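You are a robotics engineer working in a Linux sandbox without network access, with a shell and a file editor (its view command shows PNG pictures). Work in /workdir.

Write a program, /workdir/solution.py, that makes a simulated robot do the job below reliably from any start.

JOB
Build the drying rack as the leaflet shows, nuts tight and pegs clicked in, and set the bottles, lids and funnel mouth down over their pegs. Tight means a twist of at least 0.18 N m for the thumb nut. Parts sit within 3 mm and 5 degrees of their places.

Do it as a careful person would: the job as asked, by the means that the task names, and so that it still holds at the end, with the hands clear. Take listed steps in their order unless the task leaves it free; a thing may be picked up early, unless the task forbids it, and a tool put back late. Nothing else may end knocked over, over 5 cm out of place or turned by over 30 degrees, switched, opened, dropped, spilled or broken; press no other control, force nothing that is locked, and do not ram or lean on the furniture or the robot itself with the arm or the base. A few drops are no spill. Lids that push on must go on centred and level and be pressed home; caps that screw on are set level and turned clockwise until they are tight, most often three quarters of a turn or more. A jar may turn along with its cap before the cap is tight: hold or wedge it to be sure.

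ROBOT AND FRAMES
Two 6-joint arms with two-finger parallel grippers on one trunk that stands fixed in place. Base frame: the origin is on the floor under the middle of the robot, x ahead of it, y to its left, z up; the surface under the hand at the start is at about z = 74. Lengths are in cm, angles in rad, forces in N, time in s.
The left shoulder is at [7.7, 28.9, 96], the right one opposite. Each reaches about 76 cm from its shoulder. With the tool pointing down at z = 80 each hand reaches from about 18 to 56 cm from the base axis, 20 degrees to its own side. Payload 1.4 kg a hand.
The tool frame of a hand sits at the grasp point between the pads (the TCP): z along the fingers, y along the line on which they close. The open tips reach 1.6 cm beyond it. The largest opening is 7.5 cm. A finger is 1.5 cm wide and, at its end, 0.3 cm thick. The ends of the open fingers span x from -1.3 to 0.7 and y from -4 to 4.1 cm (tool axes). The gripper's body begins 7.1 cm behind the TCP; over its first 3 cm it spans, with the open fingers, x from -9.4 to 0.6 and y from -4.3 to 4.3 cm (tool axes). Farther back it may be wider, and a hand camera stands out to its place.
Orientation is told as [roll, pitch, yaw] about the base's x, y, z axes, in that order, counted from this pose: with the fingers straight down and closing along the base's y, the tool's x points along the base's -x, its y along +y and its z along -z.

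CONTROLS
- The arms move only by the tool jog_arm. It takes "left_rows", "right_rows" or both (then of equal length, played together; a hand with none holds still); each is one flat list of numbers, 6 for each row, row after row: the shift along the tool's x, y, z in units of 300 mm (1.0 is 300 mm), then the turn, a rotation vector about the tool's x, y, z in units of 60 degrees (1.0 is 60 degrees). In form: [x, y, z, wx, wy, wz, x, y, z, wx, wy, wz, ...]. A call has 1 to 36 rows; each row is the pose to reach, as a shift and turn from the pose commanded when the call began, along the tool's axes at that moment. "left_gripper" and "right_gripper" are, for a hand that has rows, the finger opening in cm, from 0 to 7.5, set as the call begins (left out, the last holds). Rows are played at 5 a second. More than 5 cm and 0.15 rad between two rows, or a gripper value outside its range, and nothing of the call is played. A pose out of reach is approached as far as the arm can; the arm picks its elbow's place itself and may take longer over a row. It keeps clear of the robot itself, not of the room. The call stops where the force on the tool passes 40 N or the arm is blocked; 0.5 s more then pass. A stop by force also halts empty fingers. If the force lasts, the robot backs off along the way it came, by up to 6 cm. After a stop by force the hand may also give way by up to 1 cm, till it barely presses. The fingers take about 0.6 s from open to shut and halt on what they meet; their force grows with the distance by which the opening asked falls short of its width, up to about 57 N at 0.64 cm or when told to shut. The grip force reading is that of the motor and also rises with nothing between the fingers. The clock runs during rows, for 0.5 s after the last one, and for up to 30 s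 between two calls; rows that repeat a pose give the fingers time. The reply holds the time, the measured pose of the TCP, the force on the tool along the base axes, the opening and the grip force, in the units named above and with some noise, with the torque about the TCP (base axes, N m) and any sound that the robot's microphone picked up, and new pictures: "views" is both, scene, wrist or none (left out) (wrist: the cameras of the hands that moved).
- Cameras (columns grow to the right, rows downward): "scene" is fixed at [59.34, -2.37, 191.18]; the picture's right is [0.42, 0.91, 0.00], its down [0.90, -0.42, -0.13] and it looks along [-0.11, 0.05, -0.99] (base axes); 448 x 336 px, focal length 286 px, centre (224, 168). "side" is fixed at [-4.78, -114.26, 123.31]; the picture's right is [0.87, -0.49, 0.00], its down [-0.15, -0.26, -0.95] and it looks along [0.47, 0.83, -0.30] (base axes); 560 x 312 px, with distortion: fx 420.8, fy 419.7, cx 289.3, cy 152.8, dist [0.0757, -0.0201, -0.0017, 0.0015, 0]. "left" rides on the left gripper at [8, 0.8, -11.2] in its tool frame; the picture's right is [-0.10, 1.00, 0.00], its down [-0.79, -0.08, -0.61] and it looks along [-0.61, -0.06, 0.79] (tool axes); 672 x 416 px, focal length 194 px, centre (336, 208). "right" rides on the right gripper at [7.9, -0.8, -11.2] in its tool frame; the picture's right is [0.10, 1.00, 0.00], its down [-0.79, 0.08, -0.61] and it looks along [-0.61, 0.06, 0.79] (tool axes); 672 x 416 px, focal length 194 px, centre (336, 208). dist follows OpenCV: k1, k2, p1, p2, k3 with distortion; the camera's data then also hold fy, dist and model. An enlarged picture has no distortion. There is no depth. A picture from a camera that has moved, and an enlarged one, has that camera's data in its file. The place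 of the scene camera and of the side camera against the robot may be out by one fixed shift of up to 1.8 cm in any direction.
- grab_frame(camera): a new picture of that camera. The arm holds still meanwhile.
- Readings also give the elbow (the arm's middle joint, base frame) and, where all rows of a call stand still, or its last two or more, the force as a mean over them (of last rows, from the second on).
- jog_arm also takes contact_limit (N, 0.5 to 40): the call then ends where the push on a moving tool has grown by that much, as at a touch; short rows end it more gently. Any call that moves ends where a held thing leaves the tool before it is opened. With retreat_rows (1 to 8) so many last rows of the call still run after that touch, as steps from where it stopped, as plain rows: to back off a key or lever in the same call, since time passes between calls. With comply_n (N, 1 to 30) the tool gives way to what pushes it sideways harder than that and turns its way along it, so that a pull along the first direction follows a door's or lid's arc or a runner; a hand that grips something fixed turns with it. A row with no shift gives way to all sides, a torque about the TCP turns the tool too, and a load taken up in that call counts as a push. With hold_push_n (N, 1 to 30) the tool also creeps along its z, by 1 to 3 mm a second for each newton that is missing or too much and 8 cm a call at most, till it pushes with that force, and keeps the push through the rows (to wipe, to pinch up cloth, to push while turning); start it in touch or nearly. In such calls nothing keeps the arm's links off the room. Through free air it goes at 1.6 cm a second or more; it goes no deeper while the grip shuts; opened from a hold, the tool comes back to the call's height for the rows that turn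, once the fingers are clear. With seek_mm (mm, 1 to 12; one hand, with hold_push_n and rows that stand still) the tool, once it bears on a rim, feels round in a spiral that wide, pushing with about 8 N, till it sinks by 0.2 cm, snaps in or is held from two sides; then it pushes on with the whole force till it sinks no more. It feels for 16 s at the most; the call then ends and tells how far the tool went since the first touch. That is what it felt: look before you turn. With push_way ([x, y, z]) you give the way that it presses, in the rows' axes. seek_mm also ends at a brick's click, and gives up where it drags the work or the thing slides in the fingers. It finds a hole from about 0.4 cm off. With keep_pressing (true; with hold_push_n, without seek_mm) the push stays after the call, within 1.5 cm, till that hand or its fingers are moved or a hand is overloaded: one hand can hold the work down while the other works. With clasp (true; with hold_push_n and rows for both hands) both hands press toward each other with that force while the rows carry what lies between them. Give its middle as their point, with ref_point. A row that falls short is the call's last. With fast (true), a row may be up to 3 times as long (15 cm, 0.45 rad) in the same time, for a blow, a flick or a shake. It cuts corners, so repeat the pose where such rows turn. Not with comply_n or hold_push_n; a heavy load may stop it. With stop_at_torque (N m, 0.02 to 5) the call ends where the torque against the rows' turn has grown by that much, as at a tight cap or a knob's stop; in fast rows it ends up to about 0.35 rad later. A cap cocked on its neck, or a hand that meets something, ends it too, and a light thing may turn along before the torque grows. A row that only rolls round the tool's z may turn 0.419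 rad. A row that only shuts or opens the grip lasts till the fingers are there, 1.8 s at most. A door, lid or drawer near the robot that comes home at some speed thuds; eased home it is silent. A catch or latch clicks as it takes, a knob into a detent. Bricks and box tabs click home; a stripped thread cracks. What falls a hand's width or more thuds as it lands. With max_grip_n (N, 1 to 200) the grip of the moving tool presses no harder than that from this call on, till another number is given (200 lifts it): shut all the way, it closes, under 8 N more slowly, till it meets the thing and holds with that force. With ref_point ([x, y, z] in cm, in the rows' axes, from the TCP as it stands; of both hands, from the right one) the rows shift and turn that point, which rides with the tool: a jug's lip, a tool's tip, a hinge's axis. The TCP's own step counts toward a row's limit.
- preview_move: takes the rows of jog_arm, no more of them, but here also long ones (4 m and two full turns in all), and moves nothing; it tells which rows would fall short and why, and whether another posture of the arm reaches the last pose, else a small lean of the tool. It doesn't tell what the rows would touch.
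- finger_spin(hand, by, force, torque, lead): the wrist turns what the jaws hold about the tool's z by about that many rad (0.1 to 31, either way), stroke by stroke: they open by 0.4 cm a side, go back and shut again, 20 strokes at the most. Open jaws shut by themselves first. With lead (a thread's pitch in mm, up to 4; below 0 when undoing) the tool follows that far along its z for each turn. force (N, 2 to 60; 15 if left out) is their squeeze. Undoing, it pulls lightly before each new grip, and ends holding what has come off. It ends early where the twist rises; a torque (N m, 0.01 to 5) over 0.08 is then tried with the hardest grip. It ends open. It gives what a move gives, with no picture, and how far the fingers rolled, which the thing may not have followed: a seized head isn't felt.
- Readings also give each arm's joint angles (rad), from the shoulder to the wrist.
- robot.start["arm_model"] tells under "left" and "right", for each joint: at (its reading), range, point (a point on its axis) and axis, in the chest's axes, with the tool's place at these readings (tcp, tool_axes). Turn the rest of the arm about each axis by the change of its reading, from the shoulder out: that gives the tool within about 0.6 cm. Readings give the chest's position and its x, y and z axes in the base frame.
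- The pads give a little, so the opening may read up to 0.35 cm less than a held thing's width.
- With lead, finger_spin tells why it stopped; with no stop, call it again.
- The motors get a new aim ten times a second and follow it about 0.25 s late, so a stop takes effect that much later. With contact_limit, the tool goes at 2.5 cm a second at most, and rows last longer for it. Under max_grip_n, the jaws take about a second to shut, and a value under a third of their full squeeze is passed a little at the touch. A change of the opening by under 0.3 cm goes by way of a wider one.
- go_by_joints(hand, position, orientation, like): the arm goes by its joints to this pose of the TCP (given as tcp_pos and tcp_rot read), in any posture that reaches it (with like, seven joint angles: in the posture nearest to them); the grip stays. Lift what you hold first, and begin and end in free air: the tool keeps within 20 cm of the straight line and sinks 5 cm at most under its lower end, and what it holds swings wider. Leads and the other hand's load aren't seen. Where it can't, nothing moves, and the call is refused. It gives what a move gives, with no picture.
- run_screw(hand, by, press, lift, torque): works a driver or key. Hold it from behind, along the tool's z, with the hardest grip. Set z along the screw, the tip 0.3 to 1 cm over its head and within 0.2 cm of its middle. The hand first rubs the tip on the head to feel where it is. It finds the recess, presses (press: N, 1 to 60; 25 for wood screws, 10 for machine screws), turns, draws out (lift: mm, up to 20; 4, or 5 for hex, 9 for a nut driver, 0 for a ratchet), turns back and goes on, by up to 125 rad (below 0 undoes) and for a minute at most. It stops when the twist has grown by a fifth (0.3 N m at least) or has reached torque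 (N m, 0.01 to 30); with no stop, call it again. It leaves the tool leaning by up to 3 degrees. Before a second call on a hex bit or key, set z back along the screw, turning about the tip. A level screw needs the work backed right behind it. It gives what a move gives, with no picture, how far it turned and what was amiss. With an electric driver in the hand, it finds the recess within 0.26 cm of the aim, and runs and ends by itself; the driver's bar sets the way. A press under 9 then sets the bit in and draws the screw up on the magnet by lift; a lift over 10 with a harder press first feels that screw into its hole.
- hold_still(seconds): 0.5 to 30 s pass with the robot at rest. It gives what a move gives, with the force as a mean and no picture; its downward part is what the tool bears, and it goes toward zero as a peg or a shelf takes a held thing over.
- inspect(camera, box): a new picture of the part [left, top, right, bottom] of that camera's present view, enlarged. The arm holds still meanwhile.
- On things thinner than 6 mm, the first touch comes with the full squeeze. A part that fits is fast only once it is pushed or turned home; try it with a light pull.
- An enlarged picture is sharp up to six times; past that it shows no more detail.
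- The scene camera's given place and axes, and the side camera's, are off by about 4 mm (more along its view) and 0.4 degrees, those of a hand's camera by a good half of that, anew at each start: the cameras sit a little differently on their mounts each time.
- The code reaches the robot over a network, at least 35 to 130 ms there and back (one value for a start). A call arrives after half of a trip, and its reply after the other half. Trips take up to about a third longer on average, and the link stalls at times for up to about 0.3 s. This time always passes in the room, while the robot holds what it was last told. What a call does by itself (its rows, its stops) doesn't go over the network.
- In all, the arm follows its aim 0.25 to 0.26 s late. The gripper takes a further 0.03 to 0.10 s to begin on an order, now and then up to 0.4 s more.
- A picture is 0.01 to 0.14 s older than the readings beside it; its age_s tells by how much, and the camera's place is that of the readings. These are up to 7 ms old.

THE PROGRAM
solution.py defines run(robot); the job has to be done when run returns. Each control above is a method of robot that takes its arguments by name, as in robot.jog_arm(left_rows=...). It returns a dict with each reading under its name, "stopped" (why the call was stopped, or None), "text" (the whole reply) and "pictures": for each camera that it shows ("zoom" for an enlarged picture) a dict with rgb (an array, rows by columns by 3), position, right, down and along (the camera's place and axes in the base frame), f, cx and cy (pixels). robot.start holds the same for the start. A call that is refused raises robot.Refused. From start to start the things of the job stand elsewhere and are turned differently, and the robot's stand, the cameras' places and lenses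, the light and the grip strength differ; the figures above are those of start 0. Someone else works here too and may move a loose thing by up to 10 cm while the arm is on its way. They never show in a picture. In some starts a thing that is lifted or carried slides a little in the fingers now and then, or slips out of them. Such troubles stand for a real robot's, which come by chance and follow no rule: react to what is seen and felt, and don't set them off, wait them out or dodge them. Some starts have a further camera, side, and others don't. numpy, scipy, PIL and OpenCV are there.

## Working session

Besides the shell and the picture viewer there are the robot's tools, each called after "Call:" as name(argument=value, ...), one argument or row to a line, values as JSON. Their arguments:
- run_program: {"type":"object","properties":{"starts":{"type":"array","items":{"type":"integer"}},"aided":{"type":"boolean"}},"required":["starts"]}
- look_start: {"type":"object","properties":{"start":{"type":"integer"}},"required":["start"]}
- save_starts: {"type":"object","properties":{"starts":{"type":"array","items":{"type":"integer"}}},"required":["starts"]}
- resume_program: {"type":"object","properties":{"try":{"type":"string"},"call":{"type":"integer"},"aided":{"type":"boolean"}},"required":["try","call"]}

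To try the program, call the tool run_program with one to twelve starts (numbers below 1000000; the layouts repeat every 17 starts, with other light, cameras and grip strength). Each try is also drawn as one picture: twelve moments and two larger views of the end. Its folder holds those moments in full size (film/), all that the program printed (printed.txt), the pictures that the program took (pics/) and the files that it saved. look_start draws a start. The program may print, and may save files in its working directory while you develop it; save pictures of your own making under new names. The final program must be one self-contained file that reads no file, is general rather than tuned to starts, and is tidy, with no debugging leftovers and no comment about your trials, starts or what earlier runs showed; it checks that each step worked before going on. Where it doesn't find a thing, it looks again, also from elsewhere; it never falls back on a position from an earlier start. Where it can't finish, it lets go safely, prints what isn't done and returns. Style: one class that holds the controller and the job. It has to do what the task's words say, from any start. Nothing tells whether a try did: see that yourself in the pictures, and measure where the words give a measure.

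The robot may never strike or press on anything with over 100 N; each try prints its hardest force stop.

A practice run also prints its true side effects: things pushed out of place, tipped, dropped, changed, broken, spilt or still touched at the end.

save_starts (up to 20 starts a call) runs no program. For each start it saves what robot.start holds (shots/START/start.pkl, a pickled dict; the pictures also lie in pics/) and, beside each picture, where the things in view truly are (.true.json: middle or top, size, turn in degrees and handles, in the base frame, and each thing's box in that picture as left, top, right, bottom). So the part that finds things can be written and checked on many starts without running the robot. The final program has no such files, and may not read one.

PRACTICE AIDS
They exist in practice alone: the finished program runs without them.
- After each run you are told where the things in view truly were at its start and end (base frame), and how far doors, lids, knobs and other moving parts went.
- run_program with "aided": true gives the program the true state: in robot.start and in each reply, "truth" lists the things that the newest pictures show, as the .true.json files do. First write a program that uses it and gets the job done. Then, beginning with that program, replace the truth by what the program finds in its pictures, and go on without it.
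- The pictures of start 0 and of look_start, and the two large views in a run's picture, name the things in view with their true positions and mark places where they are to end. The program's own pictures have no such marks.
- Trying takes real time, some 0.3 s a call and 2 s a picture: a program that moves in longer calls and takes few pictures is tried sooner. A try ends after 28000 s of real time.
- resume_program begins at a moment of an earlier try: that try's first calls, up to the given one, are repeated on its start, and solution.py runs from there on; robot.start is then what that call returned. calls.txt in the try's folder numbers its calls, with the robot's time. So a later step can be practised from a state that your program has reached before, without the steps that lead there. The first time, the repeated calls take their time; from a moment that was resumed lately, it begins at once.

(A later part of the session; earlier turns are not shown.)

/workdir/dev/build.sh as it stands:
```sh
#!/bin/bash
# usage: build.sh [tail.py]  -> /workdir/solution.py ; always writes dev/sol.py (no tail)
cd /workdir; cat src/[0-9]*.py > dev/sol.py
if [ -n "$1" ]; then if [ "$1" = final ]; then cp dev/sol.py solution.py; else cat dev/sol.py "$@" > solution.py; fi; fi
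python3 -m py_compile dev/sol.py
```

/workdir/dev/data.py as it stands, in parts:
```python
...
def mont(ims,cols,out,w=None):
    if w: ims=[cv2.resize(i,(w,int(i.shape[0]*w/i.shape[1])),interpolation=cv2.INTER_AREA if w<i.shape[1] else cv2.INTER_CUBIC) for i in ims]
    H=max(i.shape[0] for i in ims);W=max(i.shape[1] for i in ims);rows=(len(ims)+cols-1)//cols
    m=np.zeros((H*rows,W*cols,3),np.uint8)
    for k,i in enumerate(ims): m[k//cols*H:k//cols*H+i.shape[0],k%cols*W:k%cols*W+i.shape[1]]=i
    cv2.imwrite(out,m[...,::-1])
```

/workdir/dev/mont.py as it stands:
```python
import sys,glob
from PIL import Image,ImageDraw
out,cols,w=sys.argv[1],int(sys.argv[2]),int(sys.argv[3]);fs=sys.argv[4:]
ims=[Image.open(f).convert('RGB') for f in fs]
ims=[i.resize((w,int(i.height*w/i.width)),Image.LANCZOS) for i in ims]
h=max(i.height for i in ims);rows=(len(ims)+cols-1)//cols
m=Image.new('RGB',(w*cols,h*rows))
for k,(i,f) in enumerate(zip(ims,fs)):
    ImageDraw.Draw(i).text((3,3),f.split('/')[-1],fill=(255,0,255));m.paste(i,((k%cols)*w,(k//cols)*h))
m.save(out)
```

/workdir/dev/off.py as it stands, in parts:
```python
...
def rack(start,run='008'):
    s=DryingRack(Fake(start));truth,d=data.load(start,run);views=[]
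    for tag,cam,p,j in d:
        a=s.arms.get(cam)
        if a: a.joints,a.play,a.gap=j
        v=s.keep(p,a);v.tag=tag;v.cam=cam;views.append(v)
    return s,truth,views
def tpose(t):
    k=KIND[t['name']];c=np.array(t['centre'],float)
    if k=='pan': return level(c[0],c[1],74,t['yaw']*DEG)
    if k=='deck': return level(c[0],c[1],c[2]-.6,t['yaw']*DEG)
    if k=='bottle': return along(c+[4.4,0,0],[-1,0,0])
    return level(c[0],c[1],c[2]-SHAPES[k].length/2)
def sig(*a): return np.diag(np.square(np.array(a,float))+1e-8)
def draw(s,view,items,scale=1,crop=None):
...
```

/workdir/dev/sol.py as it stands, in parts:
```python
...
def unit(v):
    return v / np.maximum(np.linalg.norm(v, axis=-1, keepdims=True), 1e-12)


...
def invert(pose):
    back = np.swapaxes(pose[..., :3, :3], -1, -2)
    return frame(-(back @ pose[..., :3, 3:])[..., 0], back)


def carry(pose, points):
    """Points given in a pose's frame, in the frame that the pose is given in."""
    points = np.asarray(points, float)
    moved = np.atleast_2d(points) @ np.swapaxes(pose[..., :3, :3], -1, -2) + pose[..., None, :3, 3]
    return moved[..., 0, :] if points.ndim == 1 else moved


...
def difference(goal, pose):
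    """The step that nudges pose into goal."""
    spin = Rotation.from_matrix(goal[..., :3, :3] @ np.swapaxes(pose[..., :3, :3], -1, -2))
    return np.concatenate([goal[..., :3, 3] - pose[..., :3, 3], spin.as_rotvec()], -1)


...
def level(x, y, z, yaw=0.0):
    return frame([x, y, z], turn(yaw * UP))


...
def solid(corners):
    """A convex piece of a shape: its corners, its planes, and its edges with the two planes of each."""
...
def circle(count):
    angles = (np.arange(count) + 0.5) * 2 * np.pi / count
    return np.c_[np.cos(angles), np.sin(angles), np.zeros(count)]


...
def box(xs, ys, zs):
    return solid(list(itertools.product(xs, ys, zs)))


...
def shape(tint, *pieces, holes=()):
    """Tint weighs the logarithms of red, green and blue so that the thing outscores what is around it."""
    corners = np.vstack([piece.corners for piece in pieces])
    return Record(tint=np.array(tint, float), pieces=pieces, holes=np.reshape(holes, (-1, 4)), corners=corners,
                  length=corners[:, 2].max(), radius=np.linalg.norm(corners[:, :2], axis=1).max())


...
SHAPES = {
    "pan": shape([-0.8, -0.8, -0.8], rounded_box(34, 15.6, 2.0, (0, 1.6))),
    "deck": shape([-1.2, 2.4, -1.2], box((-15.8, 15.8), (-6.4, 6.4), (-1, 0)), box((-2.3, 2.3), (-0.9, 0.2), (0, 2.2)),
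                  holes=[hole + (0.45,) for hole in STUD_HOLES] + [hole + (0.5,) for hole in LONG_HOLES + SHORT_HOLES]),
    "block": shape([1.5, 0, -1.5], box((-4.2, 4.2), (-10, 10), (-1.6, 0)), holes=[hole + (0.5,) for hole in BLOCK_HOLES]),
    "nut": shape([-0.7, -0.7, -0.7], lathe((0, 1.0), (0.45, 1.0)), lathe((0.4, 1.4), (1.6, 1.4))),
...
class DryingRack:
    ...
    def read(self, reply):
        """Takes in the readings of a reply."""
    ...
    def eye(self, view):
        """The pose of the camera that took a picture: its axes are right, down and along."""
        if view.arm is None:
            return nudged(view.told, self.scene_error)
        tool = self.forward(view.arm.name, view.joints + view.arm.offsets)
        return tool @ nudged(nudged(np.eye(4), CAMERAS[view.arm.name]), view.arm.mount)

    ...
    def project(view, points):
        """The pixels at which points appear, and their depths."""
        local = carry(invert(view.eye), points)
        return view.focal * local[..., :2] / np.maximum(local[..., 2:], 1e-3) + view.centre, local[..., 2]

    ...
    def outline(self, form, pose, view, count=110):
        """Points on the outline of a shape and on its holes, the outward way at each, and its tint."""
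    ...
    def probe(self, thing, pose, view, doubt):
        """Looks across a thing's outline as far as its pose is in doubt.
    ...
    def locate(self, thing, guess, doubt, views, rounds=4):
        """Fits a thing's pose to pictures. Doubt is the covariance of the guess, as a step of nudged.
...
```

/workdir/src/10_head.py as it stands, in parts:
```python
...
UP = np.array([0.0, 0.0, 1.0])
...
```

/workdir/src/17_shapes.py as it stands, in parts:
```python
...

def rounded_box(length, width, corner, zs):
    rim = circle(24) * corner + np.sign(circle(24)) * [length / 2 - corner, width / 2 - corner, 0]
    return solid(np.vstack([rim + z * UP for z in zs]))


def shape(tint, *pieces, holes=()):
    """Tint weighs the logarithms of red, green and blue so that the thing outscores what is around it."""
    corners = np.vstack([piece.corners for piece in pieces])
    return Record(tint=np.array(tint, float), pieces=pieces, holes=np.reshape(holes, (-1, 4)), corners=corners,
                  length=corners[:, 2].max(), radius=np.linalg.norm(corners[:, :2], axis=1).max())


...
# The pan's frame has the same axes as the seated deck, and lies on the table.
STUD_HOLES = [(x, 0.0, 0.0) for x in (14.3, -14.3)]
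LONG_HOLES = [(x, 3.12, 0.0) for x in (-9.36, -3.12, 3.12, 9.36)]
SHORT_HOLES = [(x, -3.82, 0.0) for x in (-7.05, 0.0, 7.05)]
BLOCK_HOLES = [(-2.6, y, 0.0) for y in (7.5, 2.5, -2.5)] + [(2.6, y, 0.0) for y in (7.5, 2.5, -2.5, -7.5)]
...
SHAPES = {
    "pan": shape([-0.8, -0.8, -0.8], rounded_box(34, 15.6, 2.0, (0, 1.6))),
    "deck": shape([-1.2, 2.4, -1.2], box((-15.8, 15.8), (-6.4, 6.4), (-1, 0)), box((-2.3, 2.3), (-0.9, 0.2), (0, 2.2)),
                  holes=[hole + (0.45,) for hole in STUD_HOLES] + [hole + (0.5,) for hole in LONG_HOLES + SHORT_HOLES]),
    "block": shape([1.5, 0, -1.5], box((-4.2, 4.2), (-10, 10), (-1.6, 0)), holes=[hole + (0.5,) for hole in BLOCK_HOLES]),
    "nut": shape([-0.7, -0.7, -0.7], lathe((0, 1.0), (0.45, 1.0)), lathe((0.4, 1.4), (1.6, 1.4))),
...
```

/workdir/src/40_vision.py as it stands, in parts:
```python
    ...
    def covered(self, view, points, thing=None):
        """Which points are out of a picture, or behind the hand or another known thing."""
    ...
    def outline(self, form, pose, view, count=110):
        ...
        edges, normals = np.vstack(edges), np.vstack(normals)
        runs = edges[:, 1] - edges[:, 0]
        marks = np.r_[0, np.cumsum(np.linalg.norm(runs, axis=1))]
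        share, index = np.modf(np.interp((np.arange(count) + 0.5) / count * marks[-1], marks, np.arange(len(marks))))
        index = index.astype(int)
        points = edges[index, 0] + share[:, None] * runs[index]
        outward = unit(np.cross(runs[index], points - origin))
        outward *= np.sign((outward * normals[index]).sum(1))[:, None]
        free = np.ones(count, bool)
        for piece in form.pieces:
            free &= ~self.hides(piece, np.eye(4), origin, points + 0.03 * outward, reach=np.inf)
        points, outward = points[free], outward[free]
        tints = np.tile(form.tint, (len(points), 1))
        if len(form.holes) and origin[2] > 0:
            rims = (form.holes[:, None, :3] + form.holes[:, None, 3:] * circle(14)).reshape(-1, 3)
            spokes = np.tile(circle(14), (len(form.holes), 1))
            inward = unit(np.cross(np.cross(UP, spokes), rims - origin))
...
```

View /tmp/a.png

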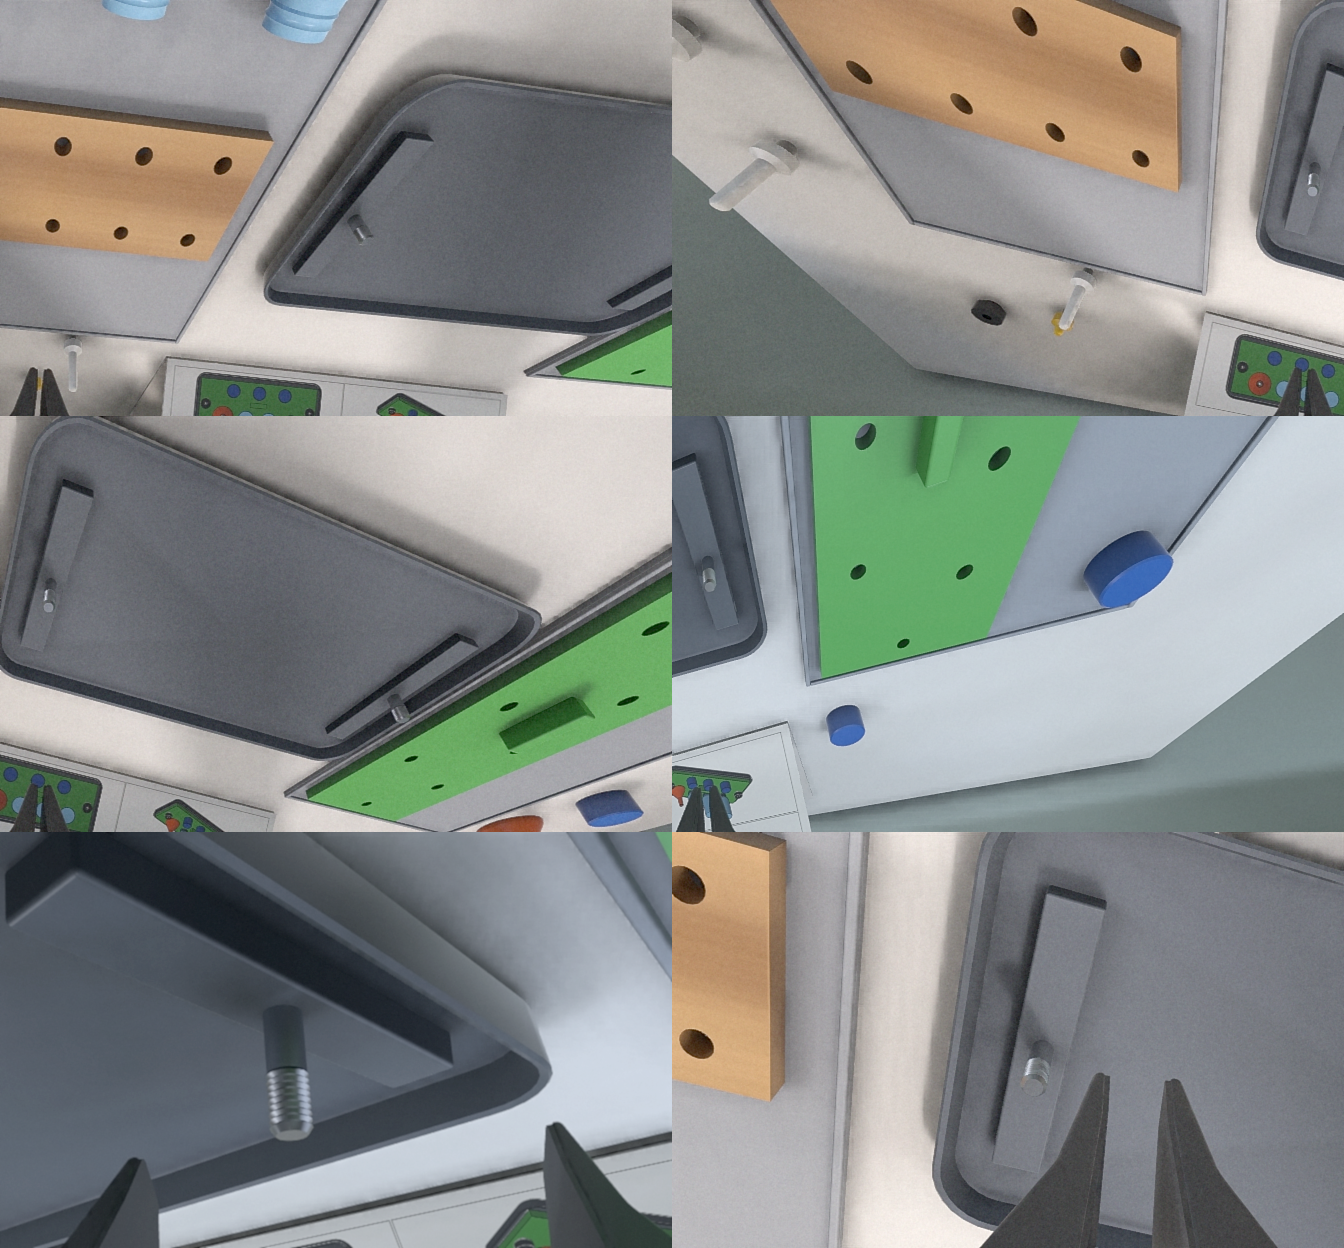

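```bash
cd /workdir; cat > dev/fitshape.py <<'E'
from off import *
from scipy.spatial import cKDTree
def measure(s,th,pose,v,d):
    r=s.locate(th,pose,d,[v],4)
    if not r.points: return r,None,None
    p=r.probes[0];m=r.misses
    # measured edge pixel = final model pixel + miss
    step=difference(r.pose,r.last) if hasattr(r,'last') else 0
    q=s.probe(th,r.pose,v,d*1e-4)
    if q is None: return r,None,None
    like=q.scores*np.exp(-.5*(q.places/2.5)**2);b=like.argmax(1);i=np.arange(len(b));w=like[i,b]
    px=q.pixels+q.normals*(q.places[i,b]*q.step)[:,None]
    return r,px[w>.25],q.normals[w>.25]
def resid(s,form,pose,v,px,nm):
    P,O,_=s.outline(form,pose,v,600)
    if len(form.holes):
        n=0
    u=s.project(v,P)[0];T=unit(s.project(v,P+1e-3*np.cross(O,unit(P-v.eye[:3,3])))[0]-u);mv=s.project(v,P+1e-3*O)[0]-u
    N=unit(mv-(mv*T).sum(1,keepdims=True)*T)
    i=cKDTree(np.c_[u,N*6]).query(np.c_[px,nm*6])[1]
    g=(mv*N).sum(1,keepdims=True)*1e3*O
    return ((px-u[i])*N[i]).sum(1),np.c_[g,np.cross(P-pose[:3,3],g)][i]
def fit(kind,make,p0,sp,items,iters=4,pd=None,verbose=True):
    """items: list of [s,view,pose,doubt,thing]"""
    p=np.array(p0,float);sp=np.array(sp,float)
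    for it in range(iters):
        SHAPES[kind]=make(*p);forms=[make(*(p+np.eye(len(p))[k]*.01)) for k in range(len(p))]
        H=np.diag(1/sp**2);g=(np.array(p0)-p)/sp**2;tot=[]
        for I in items:
            s,v,pose,d,th=I[:5]
            r,px,nm=measure(s,th,pose,v,d)
            if px is None or len(px)<15 or r.score<.3: continue
            if len(I)==5:I.append(None)
            I[5]=r
            e,J=resid(s,SHAPES[kind],r.pose,v,px,nm)
            A=np.array([(e-resid(s,f,r.pose,v,px,nm)[0])/.01 for f in forms]).T
            ok=(np.abs(A).max(1)<4*np.linalg.norm(J[:,:3],axis=1))
            w=ok/(1+(e/.6)**2)/1.0;tot+=list(e)
            Hp=J.T@(J*w[:,None])+np.linalg.inv(d);B=J.T@(A*w[:,None]);gp=J.T@(w*e)-np.linalg.inv(d)@difference(r.pose,pose)
            H+=A.T@(A*w[:,None])-B.T@np.linalg.solve(Hp,B);g+=A.T@(w*e)-B.T@np.linalg.solve(Hp,gp)
        p=p+np.linalg.solve(H,g)
        if verbose: print(kind,np.array2string(p,precision=3),'n',len(tot),'mad',round(1.48*np.median(np.abs(tot)),3),flush=True)
    print('   sd',np.array2string(np.sqrt(np.diag(np.linalg.inv(H))),precision=3))
    SHAPES[kind]=make(*p);return p
E
cat > /tmp/t3.py <<'E'
from fitshape import *
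IT={'pan':[],'deck':[],'block':[]}
for st in (1,8,10,6):
    s,truth,V=rack(st)
    T={t['name']:t for t in truth};pan=np.array(T['drip pan']['centre'])
    things=[Record(kind='pan',pose=tpose(T['drip pan'])),Record(kind='deck',pose=tpose(T['peg deck'])),Record(kind='block',pose=level(pan[0]+.2,pan[1]-32.7,76.2))]
    for i in range(9,len(V),3):
        v=V[i]
        # camera from the deck or block
        th=things[1] if v.cam=='left' else things[2]
        L=np.eye(6);L[:3,3:]=-np.cross(np.eye(3),th.pose[:3,3]-v.eye[:3,3]).T*-1
        L[:3,3:]=np.cross(np.eye(3),th.pose[:3,3]-v.eye[:3,3]).T
        r=s.locate(th,th.pose,L@sig(1,1,1,.04,.04,.04)@L.T,[v],6)
        if r.score<.6 or r.points<130: continue
        fix=th.pose@invert(r.pose)
        for w in V[i:i+3]:
            w.eye=fix@w.eye
            for t in things:
                q=s.probe(t,t.pose,w,sig(.01,.01,.01,0,0,0))
                if q is not None and len(q.points)>60 and w.tag=='tile': IT[t.kind].append([s,w,t.pose,sig(.4,.4,.3,.01,.01,.01),t])
print({k:len(v) for k,v in IT.items()})
def pan(L,W,c,h,fl):
    rim=lambda l,w,c,z:circle(24)*c+np.sign(circle(24))*[l/2-c,w/2-c,0]+z*UP
    return shape([-.8]*3,solid(np.vstack([rim(L,W,c,h),rim(L-2*fl,W-2*fl,c-fl,0)])))
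fit('pan',pan,[34,15.6,2.5,1.4,.3],[.001,.1,1,.5,.3],IT['pan'],4)
def deck(L,W,T,a,b,c,d,e,r1,r2):
    return shape([-1.2,2.4,-1.2],box((-L/2,L/2),(-W/2,W/2),(-T,0)),box((-2.3,2.3),(-.9,.2),(0,2.2)),holes=[(x,0,0,r1) for x in(-14.3,14.3)]+[(x*a,b,0,r2) for x in(-1.5,-.5,.5,1.5)]+[(x*c,d,0,r2) for x in(-1,0,1)])
fit('deck',deck,[31.6,12.8,1,6.24,3.12,7.05,-3.82,0,.45,.5],[.1]*10,IT['deck'],2)
def block(L,W,T,a,b,c,r):
    return shape([1.5,0,-1.5],box((-L/2,L/2),(-W/2,W/2),(-T,0)),holes=[(-b,y*a,0,r) for y in(1.5,.5,-.5)]+[(c,y*a,0,r) for y in(1.5,.5,-.5,-1.5)])
fit('block',block,[8.4,20,1.6,5,2.6,2.6,.5],[.3,.3,.4,.001,.2,.2,.1],IT['block'],3)
data.mont([draw(I[0],I[1],[(I[4],I[5].pose)]) for k in ('pan','block') for I in IT[k][::5][:2] if len(I)>5],2,'/tmp/a.png')
E
time dev/py /tmp/t3.py
```

```text
{'pan': 17, 'deck': 32, 'block': 32}
pan [34.    15.621  2.451  1.679  0.402] n 1035 mad 0.136
pan [34.    15.606  2.434  1.945  0.471] n 1146 mad 0.144
pan [34.    15.605  2.393  2.106  0.513] n 1196 mad 0.194
pan [34.    15.59   2.336  2.227  0.517] n 1171 mad 0.167
   sd [0.001 0.032 0.044 0.055 0.028]
deck [31.667 12.798  1.109  6.246  3.122  7.044 -3.806  0.     0.457  0.492] n 4263 mad 0.307
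deck [31.718 12.805  1.171  6.248  3.123  7.044 -3.805  0.     0.459  0.49 ] n 4277 mad 0.238
   sd [0.016 0.01  0.018 0.004 0.005 0.006 0.005 0.1   0.004 0.002]
block [ 8.383 19.745  1.407  5.001  2.606  2.601  0.516] n 4116 mad 0.523
block [ 8.375 19.657  1.349  5.001  2.601  2.601  0.521] n 4205 mad 0.222
block [ 8.375 19.635  1.335  5.001  2.599  2.602  0.522] n 4222 mad 0.135
   sd [0.011 0.012 0.02  0.001 0.007 0.006 0.002]
real	0m15.938s
user	0m15.734s
sys	0m0.288s
```

View /tmp/a.png

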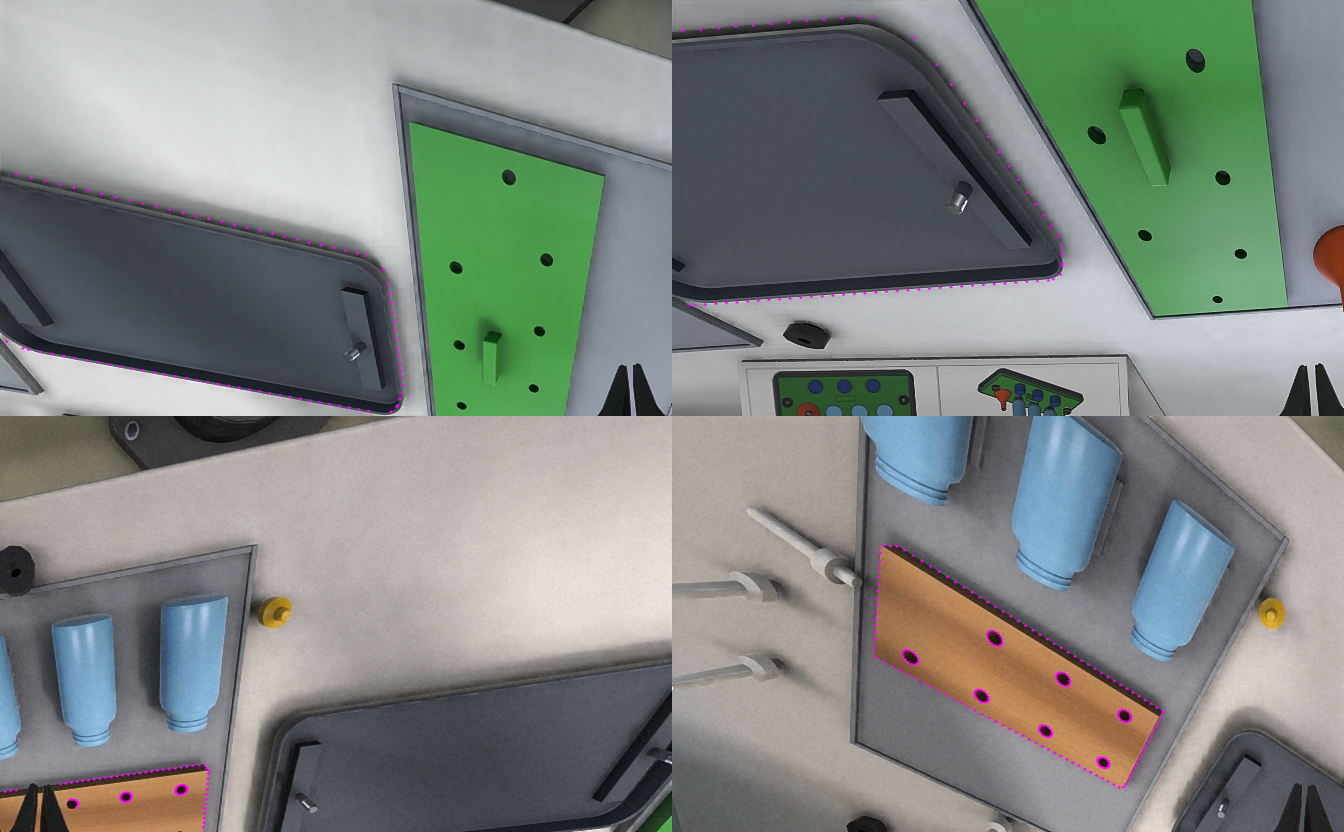

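```bash
cd /workdir; python3 - <<'E'
s=open('src/17_shapes.py').read()
s=s.replace('''def shape(tint, *pieces, holes=()):
    """Tint weighs the logarithms of red, green and blue so that the thing outscores what is around it."""''','''def shape(tint, *pieces, holes=(), crisp_above=-np.inf):
    """Tint weighs the logarithms of red, green and blue so that the thing outscores what is around it."""''')
s=s.replace("length=corners[:, 2].max(),","crisp_above=crisp_above, length=corners[:, 2].max(),")
s=s.replace('''def rounded_box(length, width, corner, zs):
    rim = circle(24) * corner + np.sign(circle(24)) * [length / 2 - corner, width / 2 - corner, 0]
    return solid(np.vstack([rim + z * UP for z in zs]))
''','''def basin(length, width, corner, height, flare):
    centres = np.sign(circle(32)) * [length / 2 - corner, width / 2 - corner, 0]
    return solid(np.vstack([centres + circle(32) * corner + height * UP, centres + circle(32) * (corner - flare)]))
''')
s=s.replace('rounded_box(34, 15.6, 2.0, (0, 1.6))','basin(34, 15.6, 2.4, 1.6, 0.3), crisp_above=1.4')
s=s.replace('box((-4.2, 4.2), (-10, 10), (-1.6, 0)), holes=[hole + (0.5,)','box((-4.19, 4.19), (-9.81, 9.81), (-1.33, 0)), holes=[hole + (0.52,)')
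s=s.replace('(-6.4, 6.4), (-1, 0))','(-6.4, 6.4), (-1.2, 0))')
open('src/17_shapes.py','w').write(s)
s=open('src/40_vision.py').read()
s=s.replace("free = np.ones(count, bool)","free = points[:, 2] > form.crisp_above")
open('src/40_vision.py','w').write(s)
s=open('/tmp/t3.py').read()
s=s.replace("if q is not None and len(q.points)>60","if q is not None and len(q.points)>(30 if t.kind=='pan' else 60)")
s=s[:s.index('def pan')]+'''
def pan(L,W,c,h):
    return shape([-.8]*3,basin(L,W,c,h,.3),crisp_above=h-.2)
for I in IT['pan']: I[3]=sig(.25,.25,.03,.003,.003,.005)
fit('pan',pan,[34,15.6,2.4,1.6],[.05,.05,1,.5],IT['pan'],4)
def deck(L,W,T,a,b,c,d,e,r1,r2):
    return shape([-1.2,2.4,-1.2],box((-L/2,L/2),(-W/2,W/2),(-T,0)),box((-2.3,2.3),(-.9,.2),(0,2.2)),holes=[(x,0,0,r1) for x in(-e,e)]+[(x*a,b,0,r2) for x in(-1.5,-.5,.5,1.5)]+[(x*c,d,0,r2) for x in(-1,0,1)])
fit('deck',deck,[31.6,12.8,1.2,6.24,3.12,7.05,-3.82,14.3,.45,.5],[.002]+[.1]*9,IT['deck'],4)
ims=[]
for I in IT['pan']:
    if len(I)<6: continue
    s,v=I[:2]
    for x in (14.3,-14.3):
        P=carry(I[5].pose,np.vstack([circle(16)*.4+[x,0,z] for z in(1.2,3.85)]))
        if s.covered(v,P).any(): continue
        u=s.project(v,P)[0];c=u.mean(0);h=max(np.ptp(u,axis=0))*.8
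        im=cv2.resize(cv2.getRectSubPix(v.rgb,(2*int(h),2*int(h)),tuple(c-.5)),(200,200),interpolation=cv2.INTER_CUBIC)
        for q in (u-c)*100/int(h)+100: cv2.circle(im,tuple(q.astype(int)),1,(255,0,255),-1)
        ims.append(im)
ims=ims[:14]
for I in IT['deck']:
    if len(I)<6: continue
    s,v=I[:2]
    P=carry(I[5].pose,SHAPES['deck'].pieces[1].corners)
    if s.covered(v,P).any(): continue
    u=s.project(v,P)[0];c=u.mean(0);h=max(np.ptp(u,axis=0))*.7
    im=cv2.resize(cv2.getRectSubPix(v.rgb,(2*int(h),2*int(h)),tuple(c-.5)),(200,200),interpolation=cv2.INTER_CUBIC)
    for q in (u-c)*100/int(h)+100: cv2.circle(im,tuple(q.astype(int)),2,(255,0,255),-1)
    ims.append(im)
data.mont(ims[:28],7,'/tmp/a.png')
'''
open('/tmp/t3.py','w').write(s)
E
dev/build.sh; time dev/py /tmp/t3.py
```

```text
{'pan': 23, 'deck': 32, 'block': 32}
pan [34.004 15.548  2.45   1.833] n 1002 mad 0.108
pan [34.011 15.543  2.45   1.939] n 1010 mad 0.107
pan [33.99  15.55   2.468  1.978] n 998 mad 0.095
pan [34.017 15.567  2.47   2.001] n 999 mad 0.096
   sd [0.033 0.029 0.039 0.029]
deck [31.6   12.789  1.191  6.23   3.112  7.028 -3.805 14.266  0.456  0.49 ] n 4414 mad 0.265
deck [31.6   12.767  1.194  6.223  3.11   7.018 -3.795 14.244  0.457  0.487] n 4413 mad 0.21
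deck [31.6   12.757  1.195  6.219  3.108  7.013 -3.792 14.231  0.458  0.486] n 4409 mad 0.184
deck [31.6   12.745  1.199  6.215  3.105  7.009 -3.788 14.222  0.458  0.486] n 4410 mad 0.171
   sd [0.002 0.009 0.014 0.004 0.005 0.006 0.005 0.006 0.004 0.002]
real	0m18.552s
user	0m18.298s
sys	0m0.294s
```

View /tmp/a.png

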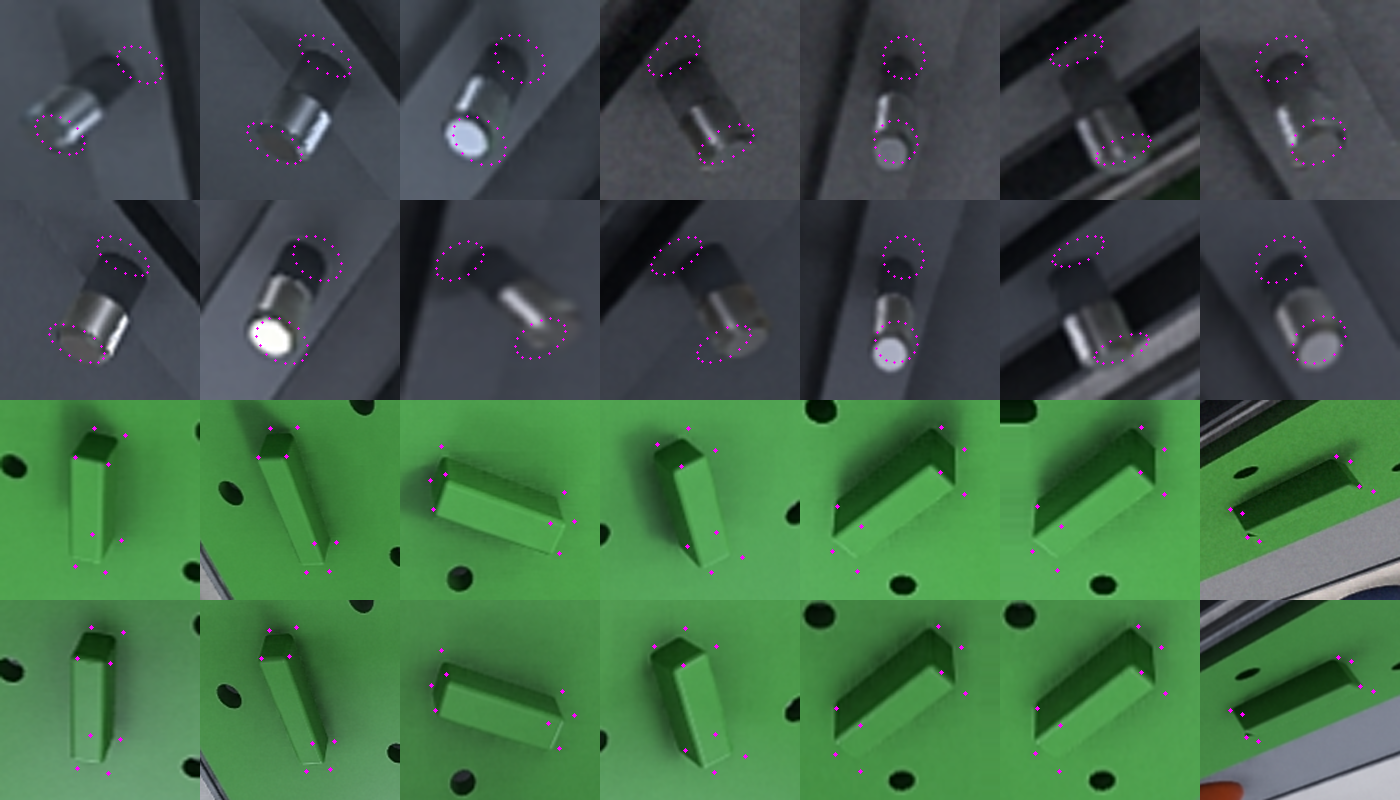

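```bash
cd /workdir; python3 - <<'E'
s=open('src/17_shapes.py').read()
s=s.replace('basin(34, 15.6, 2.4, 1.6, 0.3), crisp_above=1.4','basin(34, 15.6, 2.5, 2.0, 0.3), crisp_above=1.8')
s=s.replace("(14.3, -14.3)","(14.2, -14.2)").replace("(x, 3.12, 0.0) for x in (-9.36, -3.12, 3.12, 9.36)","(x, 3.1, 0.0) for x in (-9.3, -3.1, 3.1, 9.3)").replace("(x, -3.82, 0.0) for x in (-7.05, 0.0, 7.05)","(x, -3.8, 0.0) for x in (-7.0, 0.0, 7.0)")
s=s.replace("box((-2.3, 2.3), (-0.9, 0.2), (0, 2.2))","box((-2, 2), (-0.85, 0.15), (0, 2))").replace("hole + (0.45,)","hole + (0.46,)").replace("hole + (0.5,)","hole + (0.485,)")
open('src/17_shapes.py','w').write(s)
s=open('/tmp/t3.py').read()
s=s.replace("[34,15.6,2.4,1.6],[.05,.05,1,.5],IT['pan'],4","[34,15.6,2.5,2],[.05,.05,1,.5],IT['pan'],1").replace("(14.3,-14.3)","(14.2,-14.2)").replace("(1.2,3.85)","(1.4,3.9)")
s=s.replace("box((-2.3,2.3),(-.9,.2),(0,2.2))","box((-2,2),(-.85,.15),(0,2))").replace("[31.6,12.8,1.2,6.24,3.12,7.05,-3.82,14.3,.45,.5],[.002]+[.1]*9,IT['deck'],4","[31.6,12.8,1.2,6.2,3.1,7.,-3.8,14.2,.46,.485],[.1]*7+[.001,.1,.1],IT['deck'],3")
open('/tmp/t3.py','w').write(s)
s=open('dev/off.py').read().replace("c[2]-.6,","c[2]-.4,");open('dev/off.py','w').write(s)
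E
dev/build.sh; time dev/py /tmp/t3.py; ls runs/007_start13/pics | tr '\n' ' '; ls runs/007_start13; python3 dev/mont.py /tmp/b.png 3 560 runs/007_start13/pics/{004,010,016,022,027,039}_zoom.png
```

```text
{'pan': 23, 'deck': 32, 'block': 32}
pan [34.023 15.594  2.5    2.021] n 1016 mad 0.097
   sd [0.035 0.023 0.031 0.03 ]
deck [31.59  12.765  1.203  6.202  3.095  6.999 -3.795 14.2    0.458  0.485] n 4445 mad 0.135
deck [31.587 12.754  1.205  6.202  3.095  6.999 -3.793 14.2    0.458  0.485] n 4447 mad 0.135
deck [31.587 12.751  1.205  6.203  3.095  6.999 -3.793 14.2    0.458  0.485] n 4449 mad 0.137
   sd [0.014 0.01  0.014 0.004 0.005 0.006 0.005 0.001 0.003 0.002]
000_left.json 000_left.png 000_right.json 000_right.png 000_scene.json 000_scene.png 000_side.json 000_side.png 003_left.json 003_left.png 004_zoom.json 004_zoom.png 009_left.json 009_left.png 010_zoom.json 010_zoom.png 015_right.json 015_right.png 016_zoom.json 016_zoom.png 021_right.json 021_right.png 022_zoom.json 022_zoom.png 026_right.json 026_right.png 027_zoom.json 027_zoom.png 032_left.json 032_left.png 033_zoom.json 033_zoom.png 038_left.json 038_left.png 039_zoom.json 039_zoom.png 044_zoom.json 044_zoom.png 045_zoom.json 045_zoom.png 047_zoom.json 047_zoom.png 048_zoom.json 048_zoom.png 051_zoom.json 051_zoom.png 052_zoom.json 052_zoom.png 054_zoom.json 054_zoom.png 055_zoom.json 055_zoom.png calls.txt
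film
film.png
log.pkl
out.txt
pics
printed.txt
solution.py
real	0m15.957s
user	0m15.757s
sys	0m0.276s
```

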